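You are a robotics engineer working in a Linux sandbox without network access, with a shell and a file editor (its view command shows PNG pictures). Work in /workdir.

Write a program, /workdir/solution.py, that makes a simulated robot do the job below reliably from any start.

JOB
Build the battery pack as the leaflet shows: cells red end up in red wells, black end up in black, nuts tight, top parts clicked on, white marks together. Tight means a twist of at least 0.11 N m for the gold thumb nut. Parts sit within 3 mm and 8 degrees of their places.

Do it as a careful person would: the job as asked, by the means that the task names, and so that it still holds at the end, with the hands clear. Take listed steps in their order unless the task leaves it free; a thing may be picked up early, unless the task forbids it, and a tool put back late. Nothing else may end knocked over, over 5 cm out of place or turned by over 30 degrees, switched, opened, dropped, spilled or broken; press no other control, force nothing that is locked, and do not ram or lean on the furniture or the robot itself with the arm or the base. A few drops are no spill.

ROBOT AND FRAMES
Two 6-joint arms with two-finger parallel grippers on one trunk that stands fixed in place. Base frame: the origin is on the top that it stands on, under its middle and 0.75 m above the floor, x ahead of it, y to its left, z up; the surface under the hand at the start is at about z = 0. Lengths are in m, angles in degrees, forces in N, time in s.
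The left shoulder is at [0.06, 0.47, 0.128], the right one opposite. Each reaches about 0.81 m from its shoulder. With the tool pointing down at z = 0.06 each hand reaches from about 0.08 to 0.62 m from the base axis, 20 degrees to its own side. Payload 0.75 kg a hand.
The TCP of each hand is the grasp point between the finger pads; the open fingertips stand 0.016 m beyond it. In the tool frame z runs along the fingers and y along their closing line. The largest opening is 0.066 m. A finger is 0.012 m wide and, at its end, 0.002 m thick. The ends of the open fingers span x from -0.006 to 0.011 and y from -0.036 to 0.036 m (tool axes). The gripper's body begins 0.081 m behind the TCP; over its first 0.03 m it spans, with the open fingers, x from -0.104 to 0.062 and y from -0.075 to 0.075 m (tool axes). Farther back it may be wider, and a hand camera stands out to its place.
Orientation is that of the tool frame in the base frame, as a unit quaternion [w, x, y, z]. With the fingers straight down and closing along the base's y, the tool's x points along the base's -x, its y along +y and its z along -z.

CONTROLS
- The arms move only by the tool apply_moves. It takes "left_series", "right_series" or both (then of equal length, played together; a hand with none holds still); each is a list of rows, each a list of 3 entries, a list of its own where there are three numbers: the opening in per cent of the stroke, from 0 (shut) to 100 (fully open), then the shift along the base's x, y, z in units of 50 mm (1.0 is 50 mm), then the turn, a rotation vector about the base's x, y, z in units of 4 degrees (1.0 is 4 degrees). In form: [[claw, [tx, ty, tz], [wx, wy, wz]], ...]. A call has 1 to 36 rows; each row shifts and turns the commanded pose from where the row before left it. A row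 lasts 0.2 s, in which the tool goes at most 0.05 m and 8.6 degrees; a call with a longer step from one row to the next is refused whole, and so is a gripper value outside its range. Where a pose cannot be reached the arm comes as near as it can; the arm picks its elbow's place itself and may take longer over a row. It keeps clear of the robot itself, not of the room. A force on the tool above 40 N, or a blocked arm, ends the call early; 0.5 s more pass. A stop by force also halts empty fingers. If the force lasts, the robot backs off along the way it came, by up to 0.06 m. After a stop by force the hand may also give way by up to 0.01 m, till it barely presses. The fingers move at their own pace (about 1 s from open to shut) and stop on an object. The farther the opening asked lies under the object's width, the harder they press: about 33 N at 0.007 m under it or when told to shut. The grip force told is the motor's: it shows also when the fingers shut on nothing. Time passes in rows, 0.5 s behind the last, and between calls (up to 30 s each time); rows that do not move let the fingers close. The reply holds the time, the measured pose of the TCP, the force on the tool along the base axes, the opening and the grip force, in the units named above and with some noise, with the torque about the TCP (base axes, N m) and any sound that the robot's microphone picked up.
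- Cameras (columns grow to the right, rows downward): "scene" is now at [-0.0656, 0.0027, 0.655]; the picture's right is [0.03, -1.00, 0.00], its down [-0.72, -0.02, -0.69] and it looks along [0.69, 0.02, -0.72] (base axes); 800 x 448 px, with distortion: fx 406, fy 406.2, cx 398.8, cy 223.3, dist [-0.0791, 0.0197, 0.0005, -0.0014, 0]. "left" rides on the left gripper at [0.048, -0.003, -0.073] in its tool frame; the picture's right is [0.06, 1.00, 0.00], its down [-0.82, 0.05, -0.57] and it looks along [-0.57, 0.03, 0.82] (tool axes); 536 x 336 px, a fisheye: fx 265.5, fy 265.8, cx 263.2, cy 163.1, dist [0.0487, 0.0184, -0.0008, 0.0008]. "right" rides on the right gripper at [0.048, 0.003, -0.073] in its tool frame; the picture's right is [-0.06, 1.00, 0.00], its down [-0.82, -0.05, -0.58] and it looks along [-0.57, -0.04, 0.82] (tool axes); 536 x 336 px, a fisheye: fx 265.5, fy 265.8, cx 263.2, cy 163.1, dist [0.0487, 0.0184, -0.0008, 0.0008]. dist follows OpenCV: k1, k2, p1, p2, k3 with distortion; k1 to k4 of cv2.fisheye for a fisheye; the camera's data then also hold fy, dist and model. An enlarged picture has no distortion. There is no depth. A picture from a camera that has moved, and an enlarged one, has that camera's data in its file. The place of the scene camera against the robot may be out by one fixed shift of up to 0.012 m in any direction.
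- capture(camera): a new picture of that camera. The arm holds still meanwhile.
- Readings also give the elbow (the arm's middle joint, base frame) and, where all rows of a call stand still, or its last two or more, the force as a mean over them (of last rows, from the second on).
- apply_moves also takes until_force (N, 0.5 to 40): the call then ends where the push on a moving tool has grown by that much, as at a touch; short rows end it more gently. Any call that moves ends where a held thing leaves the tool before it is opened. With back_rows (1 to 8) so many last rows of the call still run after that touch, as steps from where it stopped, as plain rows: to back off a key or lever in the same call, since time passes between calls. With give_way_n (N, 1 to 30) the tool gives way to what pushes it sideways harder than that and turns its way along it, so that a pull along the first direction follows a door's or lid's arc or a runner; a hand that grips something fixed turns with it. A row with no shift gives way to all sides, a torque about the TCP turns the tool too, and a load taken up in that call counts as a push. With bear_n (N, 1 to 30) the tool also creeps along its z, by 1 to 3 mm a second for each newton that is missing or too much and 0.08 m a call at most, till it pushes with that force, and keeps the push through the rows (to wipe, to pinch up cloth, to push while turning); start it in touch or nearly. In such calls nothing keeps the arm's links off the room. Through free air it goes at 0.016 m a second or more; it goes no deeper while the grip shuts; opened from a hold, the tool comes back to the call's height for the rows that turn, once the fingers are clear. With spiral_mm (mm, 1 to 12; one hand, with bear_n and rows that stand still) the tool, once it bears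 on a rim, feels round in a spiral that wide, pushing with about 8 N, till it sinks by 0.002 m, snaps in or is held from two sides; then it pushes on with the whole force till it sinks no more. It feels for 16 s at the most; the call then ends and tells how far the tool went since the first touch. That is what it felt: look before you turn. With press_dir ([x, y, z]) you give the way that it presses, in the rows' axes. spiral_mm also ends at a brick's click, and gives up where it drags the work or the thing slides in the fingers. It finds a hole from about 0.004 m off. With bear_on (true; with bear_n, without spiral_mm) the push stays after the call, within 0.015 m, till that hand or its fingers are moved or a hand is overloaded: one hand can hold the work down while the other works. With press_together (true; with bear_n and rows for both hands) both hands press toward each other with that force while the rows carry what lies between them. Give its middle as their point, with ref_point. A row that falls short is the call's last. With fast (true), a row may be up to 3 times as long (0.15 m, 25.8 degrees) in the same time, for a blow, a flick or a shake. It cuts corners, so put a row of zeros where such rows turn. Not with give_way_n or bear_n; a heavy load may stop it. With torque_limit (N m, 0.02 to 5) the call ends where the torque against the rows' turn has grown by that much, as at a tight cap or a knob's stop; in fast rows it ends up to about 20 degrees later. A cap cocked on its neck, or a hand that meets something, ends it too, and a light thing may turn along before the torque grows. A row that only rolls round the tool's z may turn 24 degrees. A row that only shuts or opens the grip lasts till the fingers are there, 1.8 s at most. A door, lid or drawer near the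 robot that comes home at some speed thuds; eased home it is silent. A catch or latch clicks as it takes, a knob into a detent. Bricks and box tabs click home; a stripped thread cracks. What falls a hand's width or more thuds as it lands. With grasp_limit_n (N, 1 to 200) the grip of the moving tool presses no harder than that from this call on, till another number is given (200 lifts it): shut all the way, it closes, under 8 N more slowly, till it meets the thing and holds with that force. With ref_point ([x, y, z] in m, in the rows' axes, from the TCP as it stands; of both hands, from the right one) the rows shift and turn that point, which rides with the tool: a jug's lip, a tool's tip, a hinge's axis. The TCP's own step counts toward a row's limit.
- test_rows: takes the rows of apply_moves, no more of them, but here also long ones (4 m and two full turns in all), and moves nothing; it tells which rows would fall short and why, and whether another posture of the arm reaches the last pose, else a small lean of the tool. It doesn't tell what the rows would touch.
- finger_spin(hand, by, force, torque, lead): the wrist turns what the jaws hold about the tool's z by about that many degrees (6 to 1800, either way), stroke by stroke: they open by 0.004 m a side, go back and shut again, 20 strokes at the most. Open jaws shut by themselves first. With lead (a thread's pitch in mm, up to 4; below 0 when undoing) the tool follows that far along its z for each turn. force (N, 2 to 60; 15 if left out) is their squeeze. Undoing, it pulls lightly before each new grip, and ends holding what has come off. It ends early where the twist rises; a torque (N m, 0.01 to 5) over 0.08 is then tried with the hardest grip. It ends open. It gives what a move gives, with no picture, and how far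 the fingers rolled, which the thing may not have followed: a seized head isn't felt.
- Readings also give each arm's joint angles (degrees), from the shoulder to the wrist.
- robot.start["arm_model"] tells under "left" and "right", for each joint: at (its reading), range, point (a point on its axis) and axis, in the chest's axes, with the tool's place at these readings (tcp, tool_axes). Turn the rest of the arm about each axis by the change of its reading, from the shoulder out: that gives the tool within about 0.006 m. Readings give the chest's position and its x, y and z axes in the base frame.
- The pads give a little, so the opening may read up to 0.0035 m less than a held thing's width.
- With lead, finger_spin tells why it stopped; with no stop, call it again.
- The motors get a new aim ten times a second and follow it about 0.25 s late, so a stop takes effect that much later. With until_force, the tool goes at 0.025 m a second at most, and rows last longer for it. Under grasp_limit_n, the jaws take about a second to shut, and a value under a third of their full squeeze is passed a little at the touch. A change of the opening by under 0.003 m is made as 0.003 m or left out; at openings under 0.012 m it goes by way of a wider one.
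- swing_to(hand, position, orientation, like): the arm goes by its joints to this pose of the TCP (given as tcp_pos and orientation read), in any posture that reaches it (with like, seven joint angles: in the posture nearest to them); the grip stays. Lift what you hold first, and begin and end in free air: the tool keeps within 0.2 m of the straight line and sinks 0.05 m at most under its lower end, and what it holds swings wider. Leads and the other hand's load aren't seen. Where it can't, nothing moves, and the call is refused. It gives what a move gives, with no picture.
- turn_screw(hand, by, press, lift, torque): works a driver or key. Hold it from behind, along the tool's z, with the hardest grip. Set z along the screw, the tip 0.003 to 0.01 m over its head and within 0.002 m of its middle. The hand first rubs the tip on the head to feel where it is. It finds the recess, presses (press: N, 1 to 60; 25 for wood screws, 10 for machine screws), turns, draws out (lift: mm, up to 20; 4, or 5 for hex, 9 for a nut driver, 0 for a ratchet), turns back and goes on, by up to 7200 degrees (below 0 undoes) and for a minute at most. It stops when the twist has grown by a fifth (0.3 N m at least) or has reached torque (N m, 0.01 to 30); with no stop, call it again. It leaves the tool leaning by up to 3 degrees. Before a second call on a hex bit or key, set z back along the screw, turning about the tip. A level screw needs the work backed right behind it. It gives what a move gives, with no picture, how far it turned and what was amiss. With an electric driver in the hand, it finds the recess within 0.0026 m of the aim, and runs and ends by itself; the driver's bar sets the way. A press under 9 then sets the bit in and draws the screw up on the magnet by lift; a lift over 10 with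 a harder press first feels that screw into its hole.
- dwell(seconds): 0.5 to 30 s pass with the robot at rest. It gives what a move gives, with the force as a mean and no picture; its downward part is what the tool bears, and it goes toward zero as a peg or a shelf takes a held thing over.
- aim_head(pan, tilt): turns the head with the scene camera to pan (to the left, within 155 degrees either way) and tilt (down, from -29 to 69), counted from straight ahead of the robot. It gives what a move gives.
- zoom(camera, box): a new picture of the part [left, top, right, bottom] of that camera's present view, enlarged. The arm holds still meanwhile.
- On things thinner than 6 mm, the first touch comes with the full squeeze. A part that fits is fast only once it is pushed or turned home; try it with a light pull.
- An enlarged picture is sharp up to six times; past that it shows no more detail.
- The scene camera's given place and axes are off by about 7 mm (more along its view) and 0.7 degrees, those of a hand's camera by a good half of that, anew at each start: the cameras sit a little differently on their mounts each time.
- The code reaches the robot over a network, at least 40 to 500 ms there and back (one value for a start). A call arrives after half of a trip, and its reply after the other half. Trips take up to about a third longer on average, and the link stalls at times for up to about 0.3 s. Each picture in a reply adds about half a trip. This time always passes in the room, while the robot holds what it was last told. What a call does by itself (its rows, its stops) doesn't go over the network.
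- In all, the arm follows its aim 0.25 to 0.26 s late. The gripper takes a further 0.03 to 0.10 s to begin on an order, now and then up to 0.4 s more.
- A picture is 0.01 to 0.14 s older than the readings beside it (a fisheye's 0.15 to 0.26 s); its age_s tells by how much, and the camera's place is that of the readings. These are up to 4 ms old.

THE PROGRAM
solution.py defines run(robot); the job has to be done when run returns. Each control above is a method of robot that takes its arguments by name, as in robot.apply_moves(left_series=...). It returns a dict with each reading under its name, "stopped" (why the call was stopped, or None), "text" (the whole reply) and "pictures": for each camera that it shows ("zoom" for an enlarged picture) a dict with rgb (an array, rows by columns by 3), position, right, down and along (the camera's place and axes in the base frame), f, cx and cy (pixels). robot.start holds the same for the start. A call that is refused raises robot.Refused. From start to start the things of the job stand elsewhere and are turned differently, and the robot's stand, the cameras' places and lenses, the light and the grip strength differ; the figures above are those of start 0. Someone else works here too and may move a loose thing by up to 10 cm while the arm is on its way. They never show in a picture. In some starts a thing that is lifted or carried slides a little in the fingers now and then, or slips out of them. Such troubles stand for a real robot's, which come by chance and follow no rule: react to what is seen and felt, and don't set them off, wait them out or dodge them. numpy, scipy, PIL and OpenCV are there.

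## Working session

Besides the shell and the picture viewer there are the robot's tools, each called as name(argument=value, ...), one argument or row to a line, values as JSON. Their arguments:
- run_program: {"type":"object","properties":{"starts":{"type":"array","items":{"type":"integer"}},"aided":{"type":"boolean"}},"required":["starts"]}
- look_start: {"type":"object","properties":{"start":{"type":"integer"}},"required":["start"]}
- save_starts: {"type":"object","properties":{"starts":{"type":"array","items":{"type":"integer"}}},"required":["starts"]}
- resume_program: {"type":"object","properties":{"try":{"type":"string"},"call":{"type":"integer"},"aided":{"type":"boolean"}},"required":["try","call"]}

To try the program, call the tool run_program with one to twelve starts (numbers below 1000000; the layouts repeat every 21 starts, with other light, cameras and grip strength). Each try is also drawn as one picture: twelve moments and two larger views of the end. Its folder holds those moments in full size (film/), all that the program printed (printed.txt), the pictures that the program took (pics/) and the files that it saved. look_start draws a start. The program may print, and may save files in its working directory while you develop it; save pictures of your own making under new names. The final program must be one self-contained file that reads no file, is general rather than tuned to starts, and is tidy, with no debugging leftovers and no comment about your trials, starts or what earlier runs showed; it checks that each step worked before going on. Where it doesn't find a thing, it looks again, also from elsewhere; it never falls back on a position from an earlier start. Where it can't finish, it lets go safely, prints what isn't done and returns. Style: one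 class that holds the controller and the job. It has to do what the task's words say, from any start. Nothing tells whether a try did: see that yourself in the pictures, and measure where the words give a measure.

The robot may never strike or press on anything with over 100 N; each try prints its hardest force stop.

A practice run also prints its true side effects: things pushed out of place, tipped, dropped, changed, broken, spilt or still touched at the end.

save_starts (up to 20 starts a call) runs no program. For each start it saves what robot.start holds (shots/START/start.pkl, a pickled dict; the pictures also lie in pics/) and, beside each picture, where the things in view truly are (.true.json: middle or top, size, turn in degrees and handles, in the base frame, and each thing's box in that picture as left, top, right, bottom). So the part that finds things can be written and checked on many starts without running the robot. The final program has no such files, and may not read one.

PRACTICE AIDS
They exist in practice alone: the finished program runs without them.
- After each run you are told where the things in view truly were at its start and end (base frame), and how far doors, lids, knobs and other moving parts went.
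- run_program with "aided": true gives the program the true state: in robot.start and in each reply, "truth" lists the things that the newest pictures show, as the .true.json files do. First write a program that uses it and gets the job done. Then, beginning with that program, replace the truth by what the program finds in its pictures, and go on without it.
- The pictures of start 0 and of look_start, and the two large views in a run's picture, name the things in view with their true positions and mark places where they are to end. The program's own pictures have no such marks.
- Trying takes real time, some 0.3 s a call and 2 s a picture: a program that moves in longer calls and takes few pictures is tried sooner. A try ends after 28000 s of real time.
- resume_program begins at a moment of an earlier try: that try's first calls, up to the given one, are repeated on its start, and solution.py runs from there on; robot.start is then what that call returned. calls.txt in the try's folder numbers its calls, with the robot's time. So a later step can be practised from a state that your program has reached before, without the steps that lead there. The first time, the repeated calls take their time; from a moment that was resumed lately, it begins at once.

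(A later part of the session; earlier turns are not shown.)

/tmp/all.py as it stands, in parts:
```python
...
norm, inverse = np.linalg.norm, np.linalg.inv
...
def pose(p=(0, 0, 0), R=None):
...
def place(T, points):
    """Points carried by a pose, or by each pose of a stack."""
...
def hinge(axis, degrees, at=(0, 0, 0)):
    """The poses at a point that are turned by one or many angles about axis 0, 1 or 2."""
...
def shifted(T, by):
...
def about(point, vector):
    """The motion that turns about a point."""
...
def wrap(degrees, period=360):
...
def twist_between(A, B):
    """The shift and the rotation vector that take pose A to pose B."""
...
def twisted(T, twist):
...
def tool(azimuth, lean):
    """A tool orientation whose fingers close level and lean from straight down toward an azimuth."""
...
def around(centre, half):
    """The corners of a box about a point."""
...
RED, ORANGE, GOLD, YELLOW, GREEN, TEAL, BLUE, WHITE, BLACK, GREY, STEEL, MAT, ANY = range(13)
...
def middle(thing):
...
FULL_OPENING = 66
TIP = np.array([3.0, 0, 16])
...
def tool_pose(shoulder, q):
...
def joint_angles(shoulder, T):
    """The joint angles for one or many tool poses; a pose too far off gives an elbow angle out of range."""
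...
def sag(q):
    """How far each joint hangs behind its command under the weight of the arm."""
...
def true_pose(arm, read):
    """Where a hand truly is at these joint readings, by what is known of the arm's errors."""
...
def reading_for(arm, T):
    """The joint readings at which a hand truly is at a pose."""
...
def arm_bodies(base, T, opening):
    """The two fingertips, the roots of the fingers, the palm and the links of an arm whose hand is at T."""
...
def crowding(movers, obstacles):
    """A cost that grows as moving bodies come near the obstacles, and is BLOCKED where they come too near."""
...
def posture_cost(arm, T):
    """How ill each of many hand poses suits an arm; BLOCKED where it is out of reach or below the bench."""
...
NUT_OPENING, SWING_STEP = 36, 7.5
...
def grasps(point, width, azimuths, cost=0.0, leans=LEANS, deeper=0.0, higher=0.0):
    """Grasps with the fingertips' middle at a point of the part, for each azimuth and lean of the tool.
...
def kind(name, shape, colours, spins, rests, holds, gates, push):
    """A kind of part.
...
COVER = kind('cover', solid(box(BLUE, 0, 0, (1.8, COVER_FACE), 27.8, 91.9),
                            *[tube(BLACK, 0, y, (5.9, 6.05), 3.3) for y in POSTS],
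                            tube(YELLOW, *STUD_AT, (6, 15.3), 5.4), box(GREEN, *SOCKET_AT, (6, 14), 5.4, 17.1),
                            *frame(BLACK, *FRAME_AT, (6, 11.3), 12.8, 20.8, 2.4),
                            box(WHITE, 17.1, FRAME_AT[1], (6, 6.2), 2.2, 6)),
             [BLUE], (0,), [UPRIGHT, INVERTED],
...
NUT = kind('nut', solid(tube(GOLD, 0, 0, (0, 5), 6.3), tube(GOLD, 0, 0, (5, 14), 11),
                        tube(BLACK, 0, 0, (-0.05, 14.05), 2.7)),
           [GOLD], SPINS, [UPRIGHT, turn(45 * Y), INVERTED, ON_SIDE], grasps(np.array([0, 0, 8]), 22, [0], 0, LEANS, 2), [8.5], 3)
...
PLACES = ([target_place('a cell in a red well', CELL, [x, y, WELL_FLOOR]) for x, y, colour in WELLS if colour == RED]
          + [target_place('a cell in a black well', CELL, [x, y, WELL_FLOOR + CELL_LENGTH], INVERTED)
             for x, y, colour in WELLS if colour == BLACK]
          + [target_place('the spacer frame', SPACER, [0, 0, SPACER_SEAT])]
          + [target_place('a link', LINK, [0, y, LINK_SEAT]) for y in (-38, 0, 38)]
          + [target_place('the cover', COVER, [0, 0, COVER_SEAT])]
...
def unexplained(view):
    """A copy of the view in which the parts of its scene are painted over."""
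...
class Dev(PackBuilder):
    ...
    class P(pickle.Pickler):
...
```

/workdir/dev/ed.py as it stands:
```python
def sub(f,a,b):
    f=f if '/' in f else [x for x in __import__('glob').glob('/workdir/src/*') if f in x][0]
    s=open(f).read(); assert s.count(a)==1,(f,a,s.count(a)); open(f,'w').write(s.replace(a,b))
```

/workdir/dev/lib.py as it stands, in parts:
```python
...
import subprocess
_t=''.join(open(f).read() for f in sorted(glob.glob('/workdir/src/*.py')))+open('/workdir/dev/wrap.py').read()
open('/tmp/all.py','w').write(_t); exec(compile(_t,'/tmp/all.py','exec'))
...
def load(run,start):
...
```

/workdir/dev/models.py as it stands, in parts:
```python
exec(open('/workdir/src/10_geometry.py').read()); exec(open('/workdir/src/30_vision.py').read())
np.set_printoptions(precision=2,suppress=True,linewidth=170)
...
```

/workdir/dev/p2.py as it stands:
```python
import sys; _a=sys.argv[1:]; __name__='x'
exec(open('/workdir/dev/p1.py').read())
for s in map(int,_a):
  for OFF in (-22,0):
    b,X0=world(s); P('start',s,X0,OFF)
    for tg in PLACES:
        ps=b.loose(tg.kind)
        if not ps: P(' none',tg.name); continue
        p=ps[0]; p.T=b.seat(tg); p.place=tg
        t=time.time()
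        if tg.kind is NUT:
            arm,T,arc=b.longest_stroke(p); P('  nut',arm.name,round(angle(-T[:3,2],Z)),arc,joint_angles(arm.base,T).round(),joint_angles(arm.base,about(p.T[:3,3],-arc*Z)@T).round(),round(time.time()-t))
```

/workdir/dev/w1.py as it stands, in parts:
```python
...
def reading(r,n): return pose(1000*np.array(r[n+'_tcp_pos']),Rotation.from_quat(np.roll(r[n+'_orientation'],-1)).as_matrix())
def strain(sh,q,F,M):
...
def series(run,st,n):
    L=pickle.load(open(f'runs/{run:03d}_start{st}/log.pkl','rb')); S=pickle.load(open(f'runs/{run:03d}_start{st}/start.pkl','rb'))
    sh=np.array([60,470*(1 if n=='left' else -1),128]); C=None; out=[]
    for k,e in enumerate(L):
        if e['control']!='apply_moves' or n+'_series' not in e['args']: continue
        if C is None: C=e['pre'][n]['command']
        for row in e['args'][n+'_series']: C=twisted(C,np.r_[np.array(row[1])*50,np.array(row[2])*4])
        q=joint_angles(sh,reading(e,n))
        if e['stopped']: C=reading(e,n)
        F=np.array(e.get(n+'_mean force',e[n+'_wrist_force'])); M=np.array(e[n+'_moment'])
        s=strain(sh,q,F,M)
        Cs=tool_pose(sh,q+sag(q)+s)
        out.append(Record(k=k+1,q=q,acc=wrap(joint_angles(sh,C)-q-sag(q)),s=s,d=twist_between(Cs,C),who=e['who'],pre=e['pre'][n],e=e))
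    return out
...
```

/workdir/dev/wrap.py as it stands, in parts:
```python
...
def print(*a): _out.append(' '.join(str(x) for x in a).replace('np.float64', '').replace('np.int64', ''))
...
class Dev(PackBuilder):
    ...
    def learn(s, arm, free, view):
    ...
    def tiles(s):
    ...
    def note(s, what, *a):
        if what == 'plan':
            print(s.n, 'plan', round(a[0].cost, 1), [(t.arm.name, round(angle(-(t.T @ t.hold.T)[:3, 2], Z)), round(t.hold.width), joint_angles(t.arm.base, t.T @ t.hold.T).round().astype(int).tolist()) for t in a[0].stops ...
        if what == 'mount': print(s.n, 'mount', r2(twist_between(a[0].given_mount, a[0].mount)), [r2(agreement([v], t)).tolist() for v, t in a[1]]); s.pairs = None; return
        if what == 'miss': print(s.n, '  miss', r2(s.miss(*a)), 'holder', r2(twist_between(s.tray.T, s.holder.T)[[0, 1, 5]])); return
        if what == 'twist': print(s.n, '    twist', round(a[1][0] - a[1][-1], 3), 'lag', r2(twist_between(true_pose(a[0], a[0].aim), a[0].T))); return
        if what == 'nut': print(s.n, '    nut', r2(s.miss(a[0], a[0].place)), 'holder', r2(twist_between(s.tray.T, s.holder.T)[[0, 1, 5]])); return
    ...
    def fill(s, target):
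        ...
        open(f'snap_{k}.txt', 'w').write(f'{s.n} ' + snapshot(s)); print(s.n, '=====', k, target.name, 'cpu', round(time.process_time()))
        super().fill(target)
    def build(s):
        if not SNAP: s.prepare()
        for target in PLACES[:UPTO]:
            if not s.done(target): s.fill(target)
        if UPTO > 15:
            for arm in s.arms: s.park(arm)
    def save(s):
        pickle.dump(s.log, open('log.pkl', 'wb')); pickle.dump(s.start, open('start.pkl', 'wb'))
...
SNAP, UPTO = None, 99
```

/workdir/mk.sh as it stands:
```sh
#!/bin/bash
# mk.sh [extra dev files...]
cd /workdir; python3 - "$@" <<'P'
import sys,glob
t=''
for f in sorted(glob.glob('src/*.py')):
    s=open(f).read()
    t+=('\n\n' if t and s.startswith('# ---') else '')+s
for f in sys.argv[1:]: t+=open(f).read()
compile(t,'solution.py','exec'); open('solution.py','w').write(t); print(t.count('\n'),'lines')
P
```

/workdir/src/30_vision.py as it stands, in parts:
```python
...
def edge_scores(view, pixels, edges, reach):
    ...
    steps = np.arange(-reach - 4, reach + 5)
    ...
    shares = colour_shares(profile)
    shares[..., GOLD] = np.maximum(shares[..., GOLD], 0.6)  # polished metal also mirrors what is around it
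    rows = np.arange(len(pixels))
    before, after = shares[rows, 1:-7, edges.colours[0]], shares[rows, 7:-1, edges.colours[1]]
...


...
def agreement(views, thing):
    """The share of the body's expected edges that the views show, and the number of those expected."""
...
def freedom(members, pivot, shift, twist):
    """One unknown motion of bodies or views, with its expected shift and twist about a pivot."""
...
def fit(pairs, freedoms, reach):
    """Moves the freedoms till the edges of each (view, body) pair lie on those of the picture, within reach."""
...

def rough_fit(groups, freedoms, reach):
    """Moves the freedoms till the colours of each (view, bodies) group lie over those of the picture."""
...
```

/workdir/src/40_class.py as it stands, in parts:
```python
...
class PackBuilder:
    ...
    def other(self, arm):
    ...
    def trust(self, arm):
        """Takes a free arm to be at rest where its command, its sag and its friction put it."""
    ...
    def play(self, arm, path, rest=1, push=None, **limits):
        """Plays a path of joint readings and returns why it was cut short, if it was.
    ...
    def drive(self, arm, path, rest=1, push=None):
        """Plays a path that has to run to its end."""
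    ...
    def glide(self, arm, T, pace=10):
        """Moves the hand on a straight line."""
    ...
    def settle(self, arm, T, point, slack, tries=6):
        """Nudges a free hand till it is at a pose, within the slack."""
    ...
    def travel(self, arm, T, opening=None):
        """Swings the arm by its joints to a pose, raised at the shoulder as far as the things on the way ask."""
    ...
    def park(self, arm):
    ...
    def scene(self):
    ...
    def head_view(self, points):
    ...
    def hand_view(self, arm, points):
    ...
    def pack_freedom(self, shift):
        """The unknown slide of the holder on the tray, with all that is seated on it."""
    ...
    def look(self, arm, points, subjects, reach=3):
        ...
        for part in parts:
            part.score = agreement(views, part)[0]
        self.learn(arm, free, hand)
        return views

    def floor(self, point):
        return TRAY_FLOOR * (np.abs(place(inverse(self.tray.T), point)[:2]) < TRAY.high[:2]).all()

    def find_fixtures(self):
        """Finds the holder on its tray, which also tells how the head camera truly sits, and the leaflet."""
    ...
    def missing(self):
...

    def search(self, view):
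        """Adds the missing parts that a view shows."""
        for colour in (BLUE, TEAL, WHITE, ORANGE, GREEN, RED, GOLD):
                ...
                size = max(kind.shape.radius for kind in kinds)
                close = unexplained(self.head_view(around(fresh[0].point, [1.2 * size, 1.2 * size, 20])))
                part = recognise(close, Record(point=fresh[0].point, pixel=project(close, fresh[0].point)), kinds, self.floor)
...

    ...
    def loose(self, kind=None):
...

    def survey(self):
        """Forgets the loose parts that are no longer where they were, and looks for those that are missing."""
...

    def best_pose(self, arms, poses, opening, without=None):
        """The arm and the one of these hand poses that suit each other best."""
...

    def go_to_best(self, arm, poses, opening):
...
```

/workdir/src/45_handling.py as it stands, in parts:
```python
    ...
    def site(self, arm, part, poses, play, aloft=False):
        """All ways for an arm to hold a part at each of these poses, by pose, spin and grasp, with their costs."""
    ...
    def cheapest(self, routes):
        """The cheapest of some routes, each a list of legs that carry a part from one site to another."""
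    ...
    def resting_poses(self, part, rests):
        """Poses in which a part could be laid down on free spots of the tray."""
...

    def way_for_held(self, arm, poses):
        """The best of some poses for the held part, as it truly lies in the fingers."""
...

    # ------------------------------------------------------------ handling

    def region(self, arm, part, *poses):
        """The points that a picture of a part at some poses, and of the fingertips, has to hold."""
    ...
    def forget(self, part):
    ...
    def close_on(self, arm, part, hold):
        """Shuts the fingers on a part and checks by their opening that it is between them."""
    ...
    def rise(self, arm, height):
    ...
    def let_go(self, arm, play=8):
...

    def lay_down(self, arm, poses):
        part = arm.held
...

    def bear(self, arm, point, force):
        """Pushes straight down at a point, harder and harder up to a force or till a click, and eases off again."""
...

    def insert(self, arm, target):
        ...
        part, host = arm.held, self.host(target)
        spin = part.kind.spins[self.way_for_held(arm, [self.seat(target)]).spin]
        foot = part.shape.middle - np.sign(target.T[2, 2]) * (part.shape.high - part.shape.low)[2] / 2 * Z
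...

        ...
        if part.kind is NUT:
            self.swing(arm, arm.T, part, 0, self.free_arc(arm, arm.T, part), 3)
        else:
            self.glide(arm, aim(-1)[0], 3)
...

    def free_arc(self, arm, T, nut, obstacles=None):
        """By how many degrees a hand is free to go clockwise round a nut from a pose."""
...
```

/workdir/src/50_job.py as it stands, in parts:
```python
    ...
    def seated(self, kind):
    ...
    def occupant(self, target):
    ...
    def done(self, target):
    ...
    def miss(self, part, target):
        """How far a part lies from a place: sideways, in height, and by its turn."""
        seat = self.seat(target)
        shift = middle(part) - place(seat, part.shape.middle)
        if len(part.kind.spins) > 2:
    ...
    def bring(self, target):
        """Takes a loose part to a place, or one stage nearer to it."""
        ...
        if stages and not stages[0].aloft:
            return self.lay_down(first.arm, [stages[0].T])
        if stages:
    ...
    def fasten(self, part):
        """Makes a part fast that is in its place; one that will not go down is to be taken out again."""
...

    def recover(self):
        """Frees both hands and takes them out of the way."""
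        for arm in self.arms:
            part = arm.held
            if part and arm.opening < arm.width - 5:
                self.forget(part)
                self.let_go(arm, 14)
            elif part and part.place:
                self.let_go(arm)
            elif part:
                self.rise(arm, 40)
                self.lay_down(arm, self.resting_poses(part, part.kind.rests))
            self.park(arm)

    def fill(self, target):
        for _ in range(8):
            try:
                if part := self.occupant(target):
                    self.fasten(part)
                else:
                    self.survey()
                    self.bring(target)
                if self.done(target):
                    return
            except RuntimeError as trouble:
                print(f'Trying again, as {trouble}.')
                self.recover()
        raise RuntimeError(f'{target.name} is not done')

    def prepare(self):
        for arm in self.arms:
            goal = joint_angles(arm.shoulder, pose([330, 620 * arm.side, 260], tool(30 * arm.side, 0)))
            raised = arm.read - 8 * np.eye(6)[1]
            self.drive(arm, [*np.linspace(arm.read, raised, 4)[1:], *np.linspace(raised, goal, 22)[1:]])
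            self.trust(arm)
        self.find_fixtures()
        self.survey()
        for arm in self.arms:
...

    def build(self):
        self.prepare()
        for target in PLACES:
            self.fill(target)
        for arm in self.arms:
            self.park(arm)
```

```bash
cd /workdir && python3 - <<'P'
exec(open('/workdir/dev/ed.py').read())
sub('/workdir/dev/w1.py',"if C is None: C=e['pre'][n]['command']","if C is None: C=reading(S,n); q0=joint_angles(sh,C); C=tool_pose(sh,q0+sag(q0))")
P
python3 dev/w1.py 14 9 left 0 400 8 | cut -c1-200
```

```text
1 prepare [29. -9. 94.  0. 95. -1.] acc [ 0.09 -0.95  0.77 -0.31 -0.35 -0.05] strain [ 0.17 -0.43  0.28 -0.11  0.04  0.39] d [-0.6  -1.61  0.27  0.02 -0.47  0.34]
61 nudge [-46.  19.  98. -26.  35.  50.] acc [ 0.    0.74  0.45 -0.35  0.08  0.14] strain [-0.77  0.33  0.33  0.05 -0.5   0.28] d [ 2.84  5.13 -5.03  0.42  1.15  0.84]
73 nudge [-41.  37.  67. -15.  46.  30.] acc [ 0.16  0.56  0.04 -0.32 -0.3   0.4 ] strain [ 0.76  0.33  0.16 -0.1  -0.51 -0.53] d [-5.19 -5.07 -2.02  0.3  -0.06 -1.37]
85 bear [-42.  38.  69. -14.  43.  29.] acc [-0.14  0.79  0.72 -0.29 -0.69  0.16] strain [ 0.41  0.74  0.25 -0.04 -0.07 -0.08] d [-4.44 -4.24 -2.57 -0.14 -0.04 -0.53]
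197 nudge [-34.  27.  68. -48.  52. -94.] acc [-0.25  0.76 -0.47  0.74 -0.01 -0.55] strain [-0.87  0.22 -0.08  0.08 -0.45  0.42] d [ 5.49  4.66 -4.8   0.64  0.8   0.79]
212 nudge [-35.  35.  70. -26.  52.  54.] acc [-0.08  0.72  0.04 -0.25  0.12 -0.15] strain [-0.62  0.39  0.3   0.09 -0.47  0.35] d [ 2.28  3.51 -2.04 -0.04  0.99  0.78]
222 glide [-35.  35.  67. -25.  55.  52.] acc [ 0.17 -1.1  -0.34 -0.08  0.29  0.09] strain [ 0.04 -0.79 -0.45  0.06  0.48  0.15] d [ 0.91  0.78  2.9  -0.32 -0.19  0.28]
257 nudge [-19.  37.  55. -50. 101. 100.] acc [ 0.22  0.85 -0.43 -0.62  0.45 -0.12] strain [-0.21  0.13  0.2  -0.11 -0.47  0.34] d [ 1.32  2.72 -1.42 -0.08  1.1  -0.01]
270 travel [ -41.   43.   50.  -21.   60. -135.] acc [-0.25  0.99 -0.87  0.77  0.4  -0.85] strain [-0.09  0.48 -0.27  0.08 -0.    0.23] d [ 0.25 -0.41 -2.95  0.53  0.36  0.56]
282 nudge [ -42.   43.   58.  -20.   51. -139.] acc [-0.32 -0.54 -0.24  0.47  0.22 -0.56] strain [-0.61 -0.59  0.3  -0.05 -0.47 -0.17] d [ 2.8   2.96  1.65  0.37 -0.    0.3 ]
317 glide [-19.  37.  56. -49. 100. -79.] acc [-0.26 -0.41 -0.88  0.34  0.42 -0.61] strain [-0.   -0.48  0.27  0.07 -0.52 -0.17] d [-1.5  -0.66  4.44  0.28 -0.25 -0.7 ]
327 set_jaws [-21.  36.  59. -49.  97. -78.] acc [-0.14 -1.03 -0.16  0.06  0.   -0.27] strain [-0.26 -0.66  0.02  0.18 -0.46 -0.01] d [-0.86  1.29  4.52 -0.11 -0.01 -0.06]
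342 nudge [-40.  34.  72. -26.  48.  53.] acc [ 0.31  0.79 -0.54 -0.22  0.89  0.04] strain [-0.14  0.16  0.21 -0.09  0.5  -0.41] d [ 4.29  1.56 -1.97  0.08  0.04 -0.06]
357 travel [26. -6. 90.  4. 97. -3.] acc [ 0.05  0.53 -0.25 -0.08  0.4  -0.11] strain [-0.19  0.04  0.07  0.07  0.43 -0.07] d [ 1.61  1.73 -1.1  -0.19  0.05  0.26]
424 nudge [-20.  35.  87. -39.  74. -61.] acc [ 0.09  0.63 -0.33  0.07  0.12 -0.37] strain [ 0.6   0.49  0.07 -0.11 -0.48 -0.11] d [-2.55 -3.18  0.83  0.12  0.35 -0.72]
434 nudge [ -37.   44.   55.  -39.   62. -110.] acc [ 0.22 -0.48 -0.71  0.28  0.35 -0.08] strain [ 0.06 -0.77  0.25 -0.13 -0.49 -0.36] d [ 1.48  1.08  1.59  0.27 -0.41 -0.62]
451 travel [-17.   9. 122. -47.  39. -86.] acc [-0.19 -0.7  -0.15  1.06 -0.1  -1.62] strain [ 0.05 -0.46  0.42 -0.09 -0.47 -0.59] d [ 0.94 -1.03  3.23  0.33 -0.2  -0.34]
463 glide [-18.   8. 122. -45.  40. -90.] acc [-0.2  -0.61 -0.95  1.25  0.2  -1.52] strain [ 0.23 -0.57 -0.44  0.04  0.45  0.14] d [ 1.8  -1.14  1.54  0.5  -0.14  0.36]
475 nudge [ -36.   41.   56.  -30.   66. -113.] acc [ 0.13  1.17 -1.11  0.37  0.79 -0.8 ] strain [ 0.64  0.39  0.34 -0.09 -0.57 -0.26] d [-3.41 -3.83 -0.87  0.61  0.48 -0.8 ]
492 nudge [  7.  31.  86. -26.  75. -63.] acc [-0.04 -0.65  0.3  -0.1  -0.33 -0.04] strain [ 0.22 -0.39  0.38 -0.1  -0.53 -0.08] d [-0.08 -2.06  2.47 -0.02 -0.18 -0.37]
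502 glide [  7.  28.  88. -27.  74. -63.] acc [-0.13 -0.78 -1.09  0.43  0.46 -0.81] strain [ 0.92 -0.6  -0.33  0.09  0.45  0.03] d [ 3.16 -6.85  4.39  0.45 -0.52 -0.44]
514 nudge [ -35.   36.   65.  -24.   63. -114.] acc [ 0.17  1.42 -0.6   0.35  0.74 -0.28] strain [-0.14  0.7  -0.1   0.08  0.51  0.09] d [ 3.28  2.28 -4.65  0.44  0.36  0.5 ]
522 nudge [ -35.   36.   65.  -25.   63. -113.] acc [-0.    1.46 -0.44  0.79  0.96 -0.58] strain [-0.26  0.68  0.14  0.1   0.59  0.02] d [ 3.31  2.95 -5.45  0.83  0.35  0.51]
532 nudge [ -36.   35.   65.  -23.   63. -115.] acc [-0.22 -0.63 -1.07  0.43  0.47 -0.39] strain [-0.21 -0.68 -0.21 -0.04 -0.22 -0.17] d [ 1.14  0.14  3.63  0.24 -0.28 -0.14]
542 nudge [ -36.   34.   68.  -23.   60. -115.] acc [-0.07  0.12 -0.73  1.04  0.86 -0.18] strain [-0.06 -0.16  0.19  0.09  0.39  0.45] d [ 2.84  0.72  1.49  0.55 -0.4   0.21]
550 nudge [ -37.   34.   68.  -22.   59. -115.] acc [-0.06  0.03 -0.41  0.41  1.06  0.12] strain [ 0.13 -0.16  0.55 -0.03 -0.15  0.11] d [-1.22 -0.99  2.48  0.49  0.06 -0.73]
560 nudge [ -36.   35.   65.  -22.   62. -117.] acc [ 0.12  1.25 -1.63  0.43  1.11 -0.62] strain [ 0.07  0.35  0.04 -0.1  -0.51 -0.19] d [ 1.41  0.31 -0.83  0.75  0.54 -0.25]
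572 bear [ -37.   34.   68.  -22.   60. -117.] acc [-0.15  0.52 -1.16  0.47  0.61 -0.11] strain [-0.17 -0.09 -0.24  0.1  -0.15  0.47] d [ 1.33  0.03 -1.55  0.43  0.4   0.19]
589 nudge [-26.  20. 106.  39.  72.  51.] acc [ 0.21 -0.67 -0.26 -0.23  0.58  0.76] strain [-0.48 -0.48 -0.02 -0.08  0.47 -0.28] d [ 1.51  3.84  2.01 -0.13  0.36  0.01]
597 travel [ -36.   36.   60.  -33.   64. -115.] acc [-0.04  0.89 -1.2   0.32  0.65 -0.39] strain [-0.11  0.39 -0.38  0.04  0.18  0.02] d [ 1.77  0.06 -0.89  0.25  0.17  0.12]
611 glide [ -36.   39.   64.  -37.   60. -110.] acc [-0.14  1.22 -0.46  0.46  0.3  -0.41] strain [-0.09  0.74  0.5  -0.21 -0.6  -0.26] d [ 0.28 -0.   -0.78  0.59 -0.04 -0.59]
```

```bash
cd /workdir && cat > dev/w2.py <<'E'
import sys; _a=sys.argv[1:]; __name__='x'
exec(open('/workdir/dev/w1.py').read())
run,st,n,a,b=int(_a[0]),int(_a[1]),_a[2],int(_a[3]),int(_a[4])
L=pickle.load(open(f'runs/{run:03d}_start{st}/log.pkl','rb')); sh=np.array([60,470*(1 if n=='left' else -1),128])
last=None
for k,e in enumerate(L):
    if e['control']!='apply_moves' or n+'_series' not in e['args']: continue
    q=joint_angles(sh,reading(e,n)); C=e['pre'][n]['command']
    F=np.array(e.get(n+'_mean force',e[n+'_wrist_force'])); M=np.array(e[n+'_moment']); s=strain(sh,q,F,M)
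    D=np.zeros(6); C0=C
    for row in e['args'][n+'_series'][::-1]: C0=twisted(C0,-np.r_[np.array(row[1])*50,np.array(row[2])*4])
    dq=joint_angles(sh,C)-joint_angles(sh,C0)
    if a<=k<=b: P(k,e['who'][-4:-1][0][:8].ljust(8),len(e['args'][n+'_series']),'q3',q[2].round(),'cmd step',dq[[1,2,4]],'moved',(q-last)[[1,2,4]],'believed',(joint_angles(sh,C)-q-sag(q))[[1,2,4]],'strain',s[[1,2,4]],'way',e['pre'][n]['way'][[1,2,4]].astype(int))
    last=q
E
python3 dev/w2.py 22 9 left 119 158
```

```text
119 settle   2 q3 31.0 cmd step [ 0.43 -0.1   0.  ] moved [ 0.88 -1.07  0.61] believed [ 0.28  0.35 -0.34] strain [ 0.37 -0.11  0.47] way [ 1 -1  1]
120 settle   2 q3 30.0 cmd step [ 0.07 -0.1  -0.  ] moved [ 0.38 -0.78  0.36] believed [ 0.25  0.43 -0.26] strain [ 0.34 -0.12  0.47] way [ 1 -1  1]
121 settle   2 q3 30.0 cmd step [ 0.04 -0.    0.  ] moved [ 0.1  -0.06  0.05] believed [ 0.49 -0.19  0.05] strain [ 0.36 -0.1   0.49] way [ 1 -1  1]
122 settle   2 q3 31.0 cmd step [-0.   -0.02 -0.  ] moved [-0.15  0.64 -0.6 ] believed [ 0.7  -0.91  0.7 ] strain [-0.02  0.18 -0.46] way [ 1 -1  1]
123 close_on 3 q3 31.0 cmd step [0. 0. 0.] moved [ 0.14  0.11 -0.04] believed [ 0.41 -0.35  0.14] strain [0.12 0.14 0.3 ] way [ 1 -1  1]
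124 fasten   23 q3 50.0 cmd step [ -9.67  18.93 -13.92] moved [-10.44  19.36 -14.69] believed [ 1.12 -0.78  0.94] strain [ 0.29 -0.01  0.3 ] way [ 1 -1  1]
125 fasten   1 q3 50.0 cmd step [-0.36 -0.24 -0.08] moved [-0.02  0.05 -0.05] believed [ 0.77 -1.07  0.91] strain [ 0.2  -0.01  0.31] way [ 1 -1  1]
126 let_go   3 q3 50.0 cmd step [0. 0. 0.] moved [ 0.06 -0.3   0.4 ] believed [ 0.71 -0.76  0.51] strain [-0.01 -0.35  0.5 ] way [ 1 -1  1]
127 fasten   23 q3 32.0 cmd step [  9.93 -18.73  14.13] moved [  9.39 -18.19  14.05] believed [ 1.3  -1.31  0.57] strain [ 0.45 -0.07  0.48] way [ 1 -1  1]
130 settle   2 q3 31.0 cmd step [ 0.19 -0.    0.31] moved [ 0.22 -0.28  0.44] believed [ 0.69 -0.27  0.18] strain [ 0.45 -0.02  0.41] way [ 1 -1  1]
131 settle   2 q3 30.0 cmd step [ 0.12 -0.    0.09] moved [ 0.75 -1.15  0.95] believed [-0.08  0.9  -0.76] strain [ 0.37 -0.03  0.38] way [ 1 -1  1]
132 settle   2 q3 31.0 cmd step [-0.   -0.06 -0.33] moved [-0.07  0.41 -0.82] believed [ 0.62 -0.73  0.59] strain [ 0.01  0.17 -0.51] way [ 1 -1 -1]
133 settle   2 q3 31.0 cmd step [ 0.   -0.32  0.85] moved [-0.    0.08  0.27] believed [ 0.55 -0.65  0.48] strain [-0.12  0.1   0.51] way [ 1 -1  1]
134 close_on 3 q3 31.0 cmd step [0. 0. 0.] moved [ 0.   -0.01  0.58] believed [ 0.54 -0.24 -0.49] strain [0.24 0.08 0.28] way [ 1 -1  1]
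135 fasten   23 q3 54.0 cmd step [-11.01  21.33 -16.2 ] moved [-12.68  23.38 -18.83] believed [ 2.15 -2.29  2.17] strain [ 0.53 -0.04  0.26] way [ 1 -1  1]
136 fasten   1 q3 53.0 cmd step [-0.36 -0.24 -0.09] moved [ 0.53 -0.91  1.12] believed [ 1.26 -1.62  0.95] strain [ 0.76 -0.08  0.42] way [ 1 -1  1]
137 let_go   3 q3 53.0 cmd step [0. 0. 0.] moved [-0.04  0.07 -0.33] believed [ 1.3  -1.69  1.28] strain [ 0.12 -0.07 -0.48] way [ 1 -1  1]
138 fasten   23 q3 31.0 cmd step [ 11.44 -21.49  16.61] moved [ 11.52 -22.02  17.81] believed [ 1.28 -1.17  0.06] strain [ 0.32 -0.04 -0.03] way [ 1 -1  1]
141 settle   2 q3 30.0 cmd step [ 0.16 -0.    0.38] moved [ 0.79 -1.32  1.04] believed [ 0.16  0.63 -0.41] strain [ 0.45 -0.06  0.55] way [ 1 -1  1]
142 settle   2 q3 30.0 cmd step [ 0.03 -0.    0.  ] moved [-0.05  0.14 -0.13] believed [ 0.63 -0.39  0.23] strain [ 0.19  0.01 -0.03] way [ 1 -1  1]
143 settle   2 q3 30.0 cmd step [ 0.02 -0.    0.03] moved [ 0.38 -0.57  0.42] believed [ 0.19  0.32 -0.29] strain [0.56 0.02 0.45] way [ 1 -1  1]
144 settle   2 q3 29.0 cmd step [-0.   -0.11 -0.  ] moved [ 0.22 -0.21 -0.01] believed [ 0.33 -0.15  0.11] strain [ 0.06  0.19 -0.49] way [ 1 -1  1]
145 close_on 3 q3 30.0 cmd step [0. 0. 0.] moved [-0.48  1.03 -0.74] believed [ 1.02 -1.28  0.84] strain [ 0.16  0.36 -0.51] way [ 1 -1  1]
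146 fasten   23 q3 56.0 cmd step [-14.05  26.84 -20.44] moved [-14.32  26.03 -20.63] believed [ 1.21 -0.46  1.06] strain [ 0.46 -0.02  0.47] way [ 1 -1  1]
147 fasten   1 q3 56.0 cmd step [-0.36 -0.25 -0.11] moved [ 0.07 -0.09  0.29] believed [ 0.79 -0.61  0.66] strain [ 0.47 -0.08  0.34] way [ 1 -1  1]
148 let_go   3 q3 56.0 cmd step [0. 0. 0.] moved [ 0.03 -0.43  0.53] believed [ 0.75 -0.19  0.14] strain [ 0.29 -0.36  0.44] way [ 1 -1  1]
149 fasten   23 q3 30.0 cmd step [ 14.45 -26.88  20.8 ] moved [ 13.99 -25.87  20.38] believed [ 1.28 -1.2   0.53] strain [ 0.32 -0.1   0.39] way [ 1 -1  1]
152 settle   2 q3 29.0 cmd step [ 0.19 -0.    0.3 ] moved [ 1.02 -1.41  0.97] believed [-0.29  1.26 -0.72] strain [ 0.25 -0.07  0.39] way [ 1 -1  1]
153 settle   2 q3 29.0 cmd step [ 0.   -0.13  0.1 ] moved [-0.15  0.64 -0.41] believed [ 0.7  -1.02  0.62] strain [ 0.05  0.21 -0.47] way [ 1 -1  1]
154 settle   2 q3 29.0 cmd step [ 0.   -0.45  0.44] moved [ 0.03 -0.04  0.01] believed [ 0.52 -0.66  0.54] strain [-0.16 -0.06  0.11] way [ 1 -1  1]
155 settle   2 q3 27.0 cmd step [ 0.   -0.48  0.48] moved [ 0.31 -1.78  1.59] believed [ 0.24  1.05 -1.02] strain [ 0.18 -0.13  0.48] way [ 1 -1  1]
156 close_on 3 q3 27.0 cmd step [0. 0. 0.] moved [-0.21 -0.05 -0.3 ] believed [ 0.76 -0.2   0.41] strain [ 0.31  0.17 -0.12] way [ 1 -1  1]
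157 close_on 3 q3 28.0 cmd step [0. 0. 0.] moved [-0.06  0.4  -0.2 ] believed [ 0.82 -0.6   0.61] strain [0.15 0.13 0.42] way [ 1 -1  1]
158 park     21 q3 92.0 cmd step [-57.15  64.47  -8.81] moved [-57.85  64.1   -8.92] believed [0.48 0.14 0.22] strain [ 0.22  0.36 -0.34] way [ 1  1 -1]
```

```bash
cd /workdir && python3 - <<'P'
exec(open('dev/ed.py').read())
sub('30_vision',"    shares[..., GOLD] = np.maximum(shares[..., GOLD], 0.6)  # polished metal also mirrors what is around it\n",
"    shares[..., [GOLD, MAT]] = np.maximum(shares[..., [GOLD, MAT]], 0.6)  # gold mirrors, and cameras bleach the mat\n")
sub('30_vision','''def rough_fit(groups''','''def rough_fit(groups''')
s=open('src/30_vision.py').read()
s+='''

def refit(views, part):
    """Tries whether a part that fits badly fits better some way off."""
    T, free = part.T, freedom([part], middle(part), 15, 8)
    rough_fit([(view, [part]) for view in views], [free], 20)
    fit([(view, part) for view in views], [free], 6)
    score = agreement(views, part)[0]
    part.T, part.score = (part.T, score) if score > part.score + 0.1 else (T, part.score)
'''
open('src/30_vision.py','w').write(s)
sub('40_class','''            part.score = agreement(views, part)[0]
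        self.learn(arm, free, hand)
''','''            part.score = agreement(views, part)[0]
            if part.score < 0.5:
                refit(views, part)
        share, count = agreement(views, self.holder)
        if count > 120 and share < 0.25:
            raise RuntimeError('the holder has moved')
        self.learn(arm, free, hand)
''')
sub('40_class','''    def search(self, view):
        """Adds the missing parts that a view shows."""''','''    def search(self, view, close_up):
        """Adds the missing parts that a view shows; close_up takes a view of some points by the same camera."""''')
sub('40_class',"unexplained(self.head_view(around(fresh","unexplained(close_up(around(fresh")
s=open('src/40_class.py').read()
a=s.index('    def survey(self'); b=s.index('    def best_pose')
s=s[:a]+'''    def find_pack(self, view):
        """Follows the holder, which lies loose on the tray, and looks for it farther off if it was moved."""
        pack, marks = self.pack(), [self.holder] + [part for part in self.pack()[2:] if part.kind is COVER]
        before, found = [thing.T for thing in pack], []
        for yaw in (None, 0, 15, -15, 30, -30, 50, -50, 70, -70, 90, -90):
            for thing, T in zip(pack, before):
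                thing.T = about(before[0][:3, 3], (yaw or 0) * Z) @ T
            if yaw is not None:
                rough_fit([(view, pack)], [freedom(pack, self.holder.T[:3, 3], [100, 100, 0.001], 0.001)], 120)
                fit([(view, mark) for mark in marks], [self.pack_freedom(10)], 10)
            fit([(view, mark) for mark in marks], [self.pack_freedom(2)], 4)
            share, count = agreement([view], self.holder)
            found.append((share + 0.15 * (yaw is None), [thing.T for thing in pack]))
            if share > 0.5 or (yaw is None and count < 60):
                break
        for thing, T in zip(pack, max(found, key=lambda one: one[0])[1]):
            thing.T = T

    def survey(self):
        """Forgets the loose parts that are no longer where they were, and looks for those that are missing."""
        views = self.tiles()
        self.find_pack(views[0])
        for part in self.loose():
            share, count = agreement(views, part)
            if count > 15 and share < 0.3:
                self.forget(part)
        for view in views:
            view.scene = self.scene()
            self.search(view, self.head_view)

    def hunt(self, kind):
        """Looks for a part with the arms out of the way, and then from above with the cameras of the hands."""
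        for arm in self.arms:
            self.park(arm)
        self.survey()
        for x, y in itertools.product((90, -110), (110, -110, 330, -330)):
            if self.loose(kind):
                break
            spot, arm = place(self.tray.T, [x, y, 0]), self.arms[y < 0]
            self.park(self.other(arm))
            self.go_to_best(arm, [pose(spot, tool(azimuth, lean)) @ pose(-290 * arm.mount[:3, 2] - arm.mount[:3, 3])
                                  for azimuth in range(0, 360, 30) for lean in (-35, -25, -15)], FULL_OPENING)
            self.search(self.hand_view(arm, around(spot, [130, 140, 0])), lambda points: self.hand_view(arm, points))

'''+s[b:]
open('src/40_class.py','w').write(s)

s=open('src/45_handling.py').read()
a=s.index('    def way_for_held'); b=s.index('    # ------------------------------------------------------------ handling')
s=s[:a]+'''    def way_for_held(self, arm, choices):
        """The best pose for the held part as it truly lies in the fingers, from the first list of poses that has one."""
        for poses in choices:
            if poses and (stops := self.cheapest([[[self.site(arm, arm.held, poses, 7)]]]).stops):
                return stops[0]
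        raise RuntimeError(f'the {arm.name} hand cannot set the {arm.held.kind.name} down as it holds it')

'''+s[b:]
a=s.index('    def lay_down'); b=s.index('    def bear')
s=s[:a]+'''    def lay_down(self, arm, *wishes):
        """Lays the held part on the tray: as wished, or else in any way that it can lie, or just as it is held."""
        part = arm.held
        anyhow = (self.resting_poses(part, [R]) for R in part.kind.rests + [part.T[:3, :3]])
        T = self.way_for_held(arm, itertools.chain([wishes], anyhow)).T
        self.travel(arm, shifted(T, 25 * Z) @ inverse(arm.grip))
        self.look(arm, self.region(arm, part), [(part, 1.5, 3)])
        self.glide(arm, shifted(T, 8 * Z) @ inverse(arm.grip), 6)
        self.settle(arm, shifted(T, 6 * Z) @ inverse(arm.grip), T[:3, 3], [3, 3, 2, 1, 1, 2], 2)
        self.glide(arm, shifted(T, -2 * Z) @ inverse(arm.grip), 3)
        self.let_go(arm, 12)
        part.T = T
        self.rise(arm, 30)
        self.look(arm, self.region(arm, part), [(part, 3, 3)], 5)

'''+s[b:]
a=s.index('    def free_arc')
s=s[:a]+'''    def free_arc(self, arm, T, nut, obstacles):
        """By how many degrees a hand is free to go clockwise round a nut from a pose, with its elbow well bent."""
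        last = joint_angles(arm.base, T)
        for degrees in np.arange(0, 166, SWING_STEP):
            hand = about(middle(nut), -degrees * Z) @ T
            q = joint_angles(arm.base, hand)
            if (np.abs(q - last).max() > 20 or q[2] - arm.errors[2] < 46 or posture_cost(arm, hand) > 3.6
                    or crowding(arm_bodies(arm.base, hand, NUT_OPENING), obstacles) > 6):
                return max(degrees - SWING_STEP, 0)
            last = q
        return degrees

    def longest_stroke(self, nut):
        """The arm, its first pose and the arc of the longest stroke that turns a nut."""
        obstacles, strokes = self.obstacles(without=nut), []
        for arm, hold in itertools.product(self.arms, NUT.grasps):
            degrees = 0
            while degrees < 360 and hold.T[2, 2] < -0.55:
                T = nut.T @ hinge(2, -degrees) @ hold.T
                arc = self.free_arc(arm, T, nut, obstacles)
                strokes.append((arc - 60 * hold.T[2, 2], arm, T, arc))
                degrees += arc + SWING_STEP
        return max(strokes, key=lambda stroke: stroke[0])[1:]

    def swing(self, arm, T, axis, first, last, force=0, slide=0 * Z, **limits):
        """Takes a hand round an upright axis between two clockwise angles from a pose, bearing down with a force."""
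        shares = np.linspace(0, 1, int(np.ceil(abs(last - first) / SWING_STEP)) + 1)[1:]
        path = [reading_for(arm, shifted(about(axis, -(first + share * (last - first)) * Z) @ T, share * slide))
                for share in shares]
        return self.play(arm, path, 2, Record(point=axis, forces=np.full(len(path), force)), **limits)

    def pull_tight(self, arm, axis, arc):
        """Turns a held nut on in small steps till it resists firmly; returns the twist that it reached, in N m."""
        T, moments = arm.T, []
        for degrees in np.arange(0, min(arc, 44) + 1, 4):
            stopped = self.swing(arm, T, axis, degrees - 4, degrees, 7)
            moments.append(arm.moment @ arm.T[:3, 2] / arm.T[2, 2])
            self.note('twist', arm, moments)
            if stopped or np.mean(moments[-2:]) - moments[0] > 0.21:
                break
        return np.mean(moments[-2:]) - moments[0]

    def tighten(self, nut):
        """Runs a nut down stroke by stroke, and pulls it tight once it resists.

        Each stroke also draws the pack a little toward its first place, from which the strokes would make it creep.
        """
        def tie():
            nut.T = shifted(self.seat(nut.place), np.clip(self.miss(nut, nut.place)[1], -0.5, 6) * Z)

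        def look():
            tie()
            self.look(arm, self.region(arm, nut), [(nut, [0.05, 0.05, 0.6], 0.05), (self.seated(COVER), 0.3, 0.15)])
            self.note('nut', nut)
            if nut.score < 0.25:
                nut.place = None
                raise RuntimeError('the nut is not on its stud')

        tie()
        arm, T, arc = self.longest_stroke(nut)
        self.note('stroke', arm, T, arc)
        hand, home, resists = shifted(T, -middle(nut)), place(self.tray.T, nut.place.T[:3, 3]), False
        self.park(self.other(arm))
        self.travel(arm, shifted(T, 22 * Z), NUT_OPENING)
        look()
        self.settle(arm, shifted(hand, middle(nut) + 12 * Z), middle(nut), [1.5, 1.5, 3, 1, 1, 2], 3)
        for _ in range(int(3600 / max(arc, 40))):
            look()
            axis, seen, low = middle(nut), nut.T, self.miss(nut, nut.place)[1] < 1.8
            self.settle(arm, shifted(hand, axis), axis, [0.7, 0.7, 1, 0.8, 0.8, 3], 4)
            if not self.close_on(arm, nut, Record(T=inverse(seen) @ arm.T, width=NUT.grasps[0].width)):
                raise RuntimeError('the fingers missed the nut')
            start, slide = true_pose(arm, arm.aim), np.clip(0.2 * (home - axis), -1, 1) * [1, 1, 0]
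            if resists:
                nut.fast, resists = self.pull_tight(arm, axis, arc) > 0.16 and low, False
            else:
                resists = bool(self.swing(arm, start, axis, 0, arc, 3, slide, torque_limit=0.1))
            self.drive(arm, [arm.aim], 0)
            self.let_go(arm, NUT_OPENING - arm.width)
            self.trust(arm)
            nut.T = seen
            if nut.fast:
                break
            self.swing(arm, shifted(hand, axis + 1.5 * Z), axis, -twist_between(start, arm.T)[5], 0)
        self.rise(arm, 30)
'''
open('src/45_handling.py','w').write(s)
sub('45_handling',"self.way_for_held(arm, [self.seat(target)]).spin","self.way_for_held(arm, [[self.seat(target)]]).spin")
sub('45_handling',"            self.swing(arm, arm.T, part, 0, self.free_arc(arm, arm.T, part), 3)\n",
"            self.swing(arm, arm.T, middle(part), 0, self.free_arc(arm, arm.T, part, self.obstacles()), 3)\n            self.drive(arm, [arm.aim], 0)\n")
sub('50_job',"return self.lay_down(first.arm, [stages[0].T])","return self.lay_down(first.arm, stages[0].T)")
sub('50_job','''        seat = self.seat(target)
        parts = sorted''','''        self.survey()
        if not self.loose(target.kind):
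            self.hunt(target.kind)
        seat = self.seat(target)
        parts = sorted''')
s=open('src/50_job.py').read()
a=s.index('    def recover'); b=s.index('    def prepare')
s=s[:a]+'''    def recover(self):
        """Frees both hands and takes them out of the way."""
        for arm in sorted(self.arms, key=lambda one: one.held is not None):
            if arm.held and arm.opening < arm.width - 5:
                self.forget(arm.held)
                self.let_go(arm, 14)
            if arm.held and arm.held.place:
                self.let_go(arm)
            if place(arm.T, TIP)[2] < 150:
                self.rise(arm, 40)
            if arm.held:
                self.find_pack(self.tiles()[0])
                self.lay_down(arm)
            self.park(arm)

    def persist(self, step, done, tries=10):
        """Repeats a step till it is done; after any trouble the hands are freed first."""
        troubled = False
        for _ in range(tries):
            if done():
                break
            try:
                if troubled:
                    self.recover()
                troubled = False
                step()
            except (RuntimeError, ValueError, cv2.error, self.robot.Refused) as trouble:
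                print(f'Trouble: {trouble}.')
                self.note('trouble', trouble)
                troubled = True
        return done()

    def fill(self, target):
        return self.persist(lambda: self.fasten(part) if (part := self.occupant(target)) else self.bring(target),
                            lambda: self.done(target))

'''+s[b:]
a=s.index('    def build')
s=s[:a]+'''    def build(self):
        self.prepare()
        for target in PLACES:
            if not self.fill(target):
                break
        self.recover()
'''
open('src/50_job.py','w').write(s)
w='/workdir/dev/wrap.py'
sub(w,"        super().fill(target)\n","        return super().fill(target)\n")
sub(w,"            if not s.done(target): s.fill(target)\n        if UPTO > 15:\n            for arm in s.arms: s.park(arm)\n","            if not s.done(target) and not s.fill(target): print('GAVE UP', target.name); break\n        else: print('ALL DONE')\n        if UPTO > 15: s.recover()\n")
sub(w,"        if what == 'twist': print(s.n, '    twist', round(a[1][0] - a[1][-1], 3)","        if what == 'trouble':\n            if not isinstance(a[0], RuntimeError): print(traceback.format_exc()[-900:])\n            return\n        if what == 'twist': print(s.n, '    twist', round(a[1][-1] - a[1][0], 3)")
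P
grep -n "def best_pose" -B3 src/40_class.py | head; python3 dev/p2.py 0 1 9
```

```text
363-                                  for azimuth in range(0, 360, 30) for lean in (-35, -25, -15)], FULL_OPENING)
364-            self.search(self.hand_view(arm, around(spot, [130, 140, 0])), lambda points: self.hand_view(arm, points))
365-
366:    def best_pose(self, arms, poses, opening, without=None):
start 0 440.0 -22
  nut left 5 165.0 [-44.  41.  46.   5.  93. -96.] [-40.  39.  50.  -5.  89.  72.] 5
  nut right 35 135.0 [ 35.  42.  51.  35.  80. -82.] [ 58.  44.  48. -35.  83.  84.] 3
start 0 440.0 0
  nut left 0 165.0 [-43.  37.  54.   0.  89. -43.] [-44.  36.  56.   0.  88. 121.] 6
  nut right 25 142.5 [ 39.  43.  47.  25.  86. -82.] [ 57.  42.  48. -25.  85.  80.] 4
start 1 540.0 -22
  nut left 40 105.0 [-47.  42.  54.  38.  68. -72.] [-24.  44.  50. -38.  71.  74.] 2
  nut right 45 82.5 [ 30.  46.  50.  40.  61. -66.] [ 50.  44.  52. -40.  58.  64.] 1
start 1 540.0 0
  nut left 35 120.0 [-48.  44.  49.  34.  77. -75.] [-26.  44.  48. -34.  78.  76.] 2
  nut right 45 97.5 [ 30.  45.  51.  43.  65. -73.] [ 53.  45.  51. -43.  65.  73.] 2
start 9 490.0 -22
  nut left 40 142.5 [-52.  42.  53.  40.  81. -88.] [-25.  46.  47. -40.  86.  90.] 4
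 none a thumb nut
start 9 490.0 0
  nut left 35 157.5 [-52.  43.  49.  35.  88. -92.] [-28.  45.  47. -35.  90.  93.] 5
 none a thumb nut
```

```bash
cd /workdir && ./mk.sh dev/wrap.py
```

```text
1946 lines
```

run_program(
  starts=[21,22],
)

```text
start 21: the program ran to its end; ended at 1812 s after 1074 calls; force stops 1, the hardest at 40 N; side effects: none; picture: runs/023_start21/film.png
truly, at the start (base frame, m): pack cell middle [0.525, -0.14, 0.038], turned 90.0 degrees; pack cell middle [0.525, -0.195, 0.038], turned 90.0 degrees; pack cell middle [0.476, -0.297, 0.038], turned 104.0 degrees; pack cell middle [0.386, -0.091, 0.038], turned 46.0 degrees; pack cell middle [0.428, -0.188, 0.038], turned 61.0 degrees; pack cell middle [0.422, -0.304, 0.038], turned 133.0 degrees; cell spacer frame middle [0.365, -0.22, 0.022], turned 90.0 degrees; cell link middle [0.466, 0.213, 0.016], turned -84.0 degrees; cell link middle [0.58, 0.068, 0.015], turned -112.0 degrees; cell link middle [0.471, 0.395, 0.016], turned 162.0 degrees; pack cover middle [0.36, 0.28, 0.025], turned 90.0 degrees; gold thumb nut middle [0.495, -0.339, 0.012], turned -142.0 degrees; gold thumb nut middle [0.363, 0.41, 0.012], turned 16.0 degrees; balance module middle [0.363, 0.063, 0.011], turned 92.0 degrees; green plug-in fuse middle [0.522, 0.32, 0.01], turned 157.0 degrees; yellow dust cap middle [0.519, 0.414, 0.013], turned 89.0 degrees
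truly, at the end (base frame, m): pack cell middle [0.415, 0.009, 0.05], turned 107.0 degrees; pack cell middle [0.446, 0.02, 0.05], turned -23.0 degrees; pack cell middle [0.39, 0.081, 0.05], turned 62.0 degrees; pack cell middle [0.421, 0.092, 0.05], turned -38.0 degrees; pack cell middle [0.402, 0.045, 0.05], turned 3.0 degrees; cell spacer frame middle [0.418, 0.05, 0.066], turned 109.0 degrees; cell link middle [0.431, 0.015, 0.087], turned -71.0 degrees; cell link middle [0.405, 0.086, 0.087], turned 109.0 degrees; cell link middle [0.417, 0.051, 0.087], turned -71.0 degrees; pack cover middle [0.417, 0.051, 0.106], turned 110.0 degrees; gold thumb nut middle [0.444, -0.023, 0.111], turned -167.0 degrees; gold thumb nut middle [0.392, 0.124, 0.111], turned -56.0 degrees; balance module middle [0.427, 0.026, 0.11], turned 110.0 degrees; green plug-in fuse middle [0.334, 0.1, 0.01], turned -10.0 degrees; yellow dust cap middle [0.519, 0.414, 0.013], turned 89.0 degrees

start 22: the program ran to its end; ended at 950 s after 677 calls; force stops 2, the hardest at 40 N; side effects: none; picture: runs/023_start22/film.png
truly, at the start (base frame, m): pack cell middle [0.625, -0.14, 0.038], turned 90.0 degrees; pack cell middle [0.625, -0.195, 0.038], turned 90.0 degrees; pack cell middle [0.622, -0.354, 0.038], turned 45.0 degrees; pack cell middle [0.48, -0.1, 0.038], turned -65.0 degrees; pack cell middle [0.565, -0.195, 0.038], turned 90.0 degrees; pack cell middle [0.552, -0.33, 0.038], turned -171.0 degrees; cell spacer frame middle [0.465, -0.22, 0.022], turned 90.0 degrees; cell link middle [0.648, 0.163, 0.016], turned 125.0 degrees; cell link middle [0.593, 0.252, 0.016], turned 163.0 degrees; cell link middle [0.597, 0.339, 0.016], turned -26.0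 degrees; pack cover middle [0.547, 0.455, 0.017], turned -7.0 degrees; gold thumb nut middle [0.629, -0.306, 0.012], turned 114.0 degrees; gold thumb nut middle [0.587, 0.401, 0.012], turned -133.0 degrees; balance module middle [0.457, -0.029, 0.011], turned 80.0 degrees; green plug-in fuse middle [0.54, 0.28, 0.021], turned 90.0 degrees; yellow dust cap middle [0.539, 0.37, 0.013], turned -99.0 degrees
truly, at the end (base frame, m): pack cell middle [0.535, 0.082, 0.05], turned -106.0 degrees; pack cell middle [0.533, 0.044, 0.05], turned 58.0 degrees; pack cell middle [0.537, 0.12, 0.05], turned 164.0 degrees; cell spacer frame middle [0.552, 0.081, 0.066], turned 87.0 degrees; cell link middle [0.554, 0.119, 0.087], turned 86.0 degrees; cell link middle [0.549, 0.043, 0.087], turned -93.0 degrees; cell link middle [0.552, 0.081, 0.087], turned -93.0 degrees; pack cover middle [0.547, 0.455, 0.016], turned -7.0 degrees; gold thumb nut middle [0.629, -0.306, 0.012], turned 114.0 degrees; gold thumb nut middle [0.587, 0.401, 0.012], turned -133.0 degrees; balance module middle [0.457, -0.029, 0.011], turned 80.0 degrees; green plug-in fuse middle [0.54, 0.28, 0.021], turned 90.0 degrees; yellow dust cap middle [0.539, 0.37, 0.013], turned -99.0 degrees
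```

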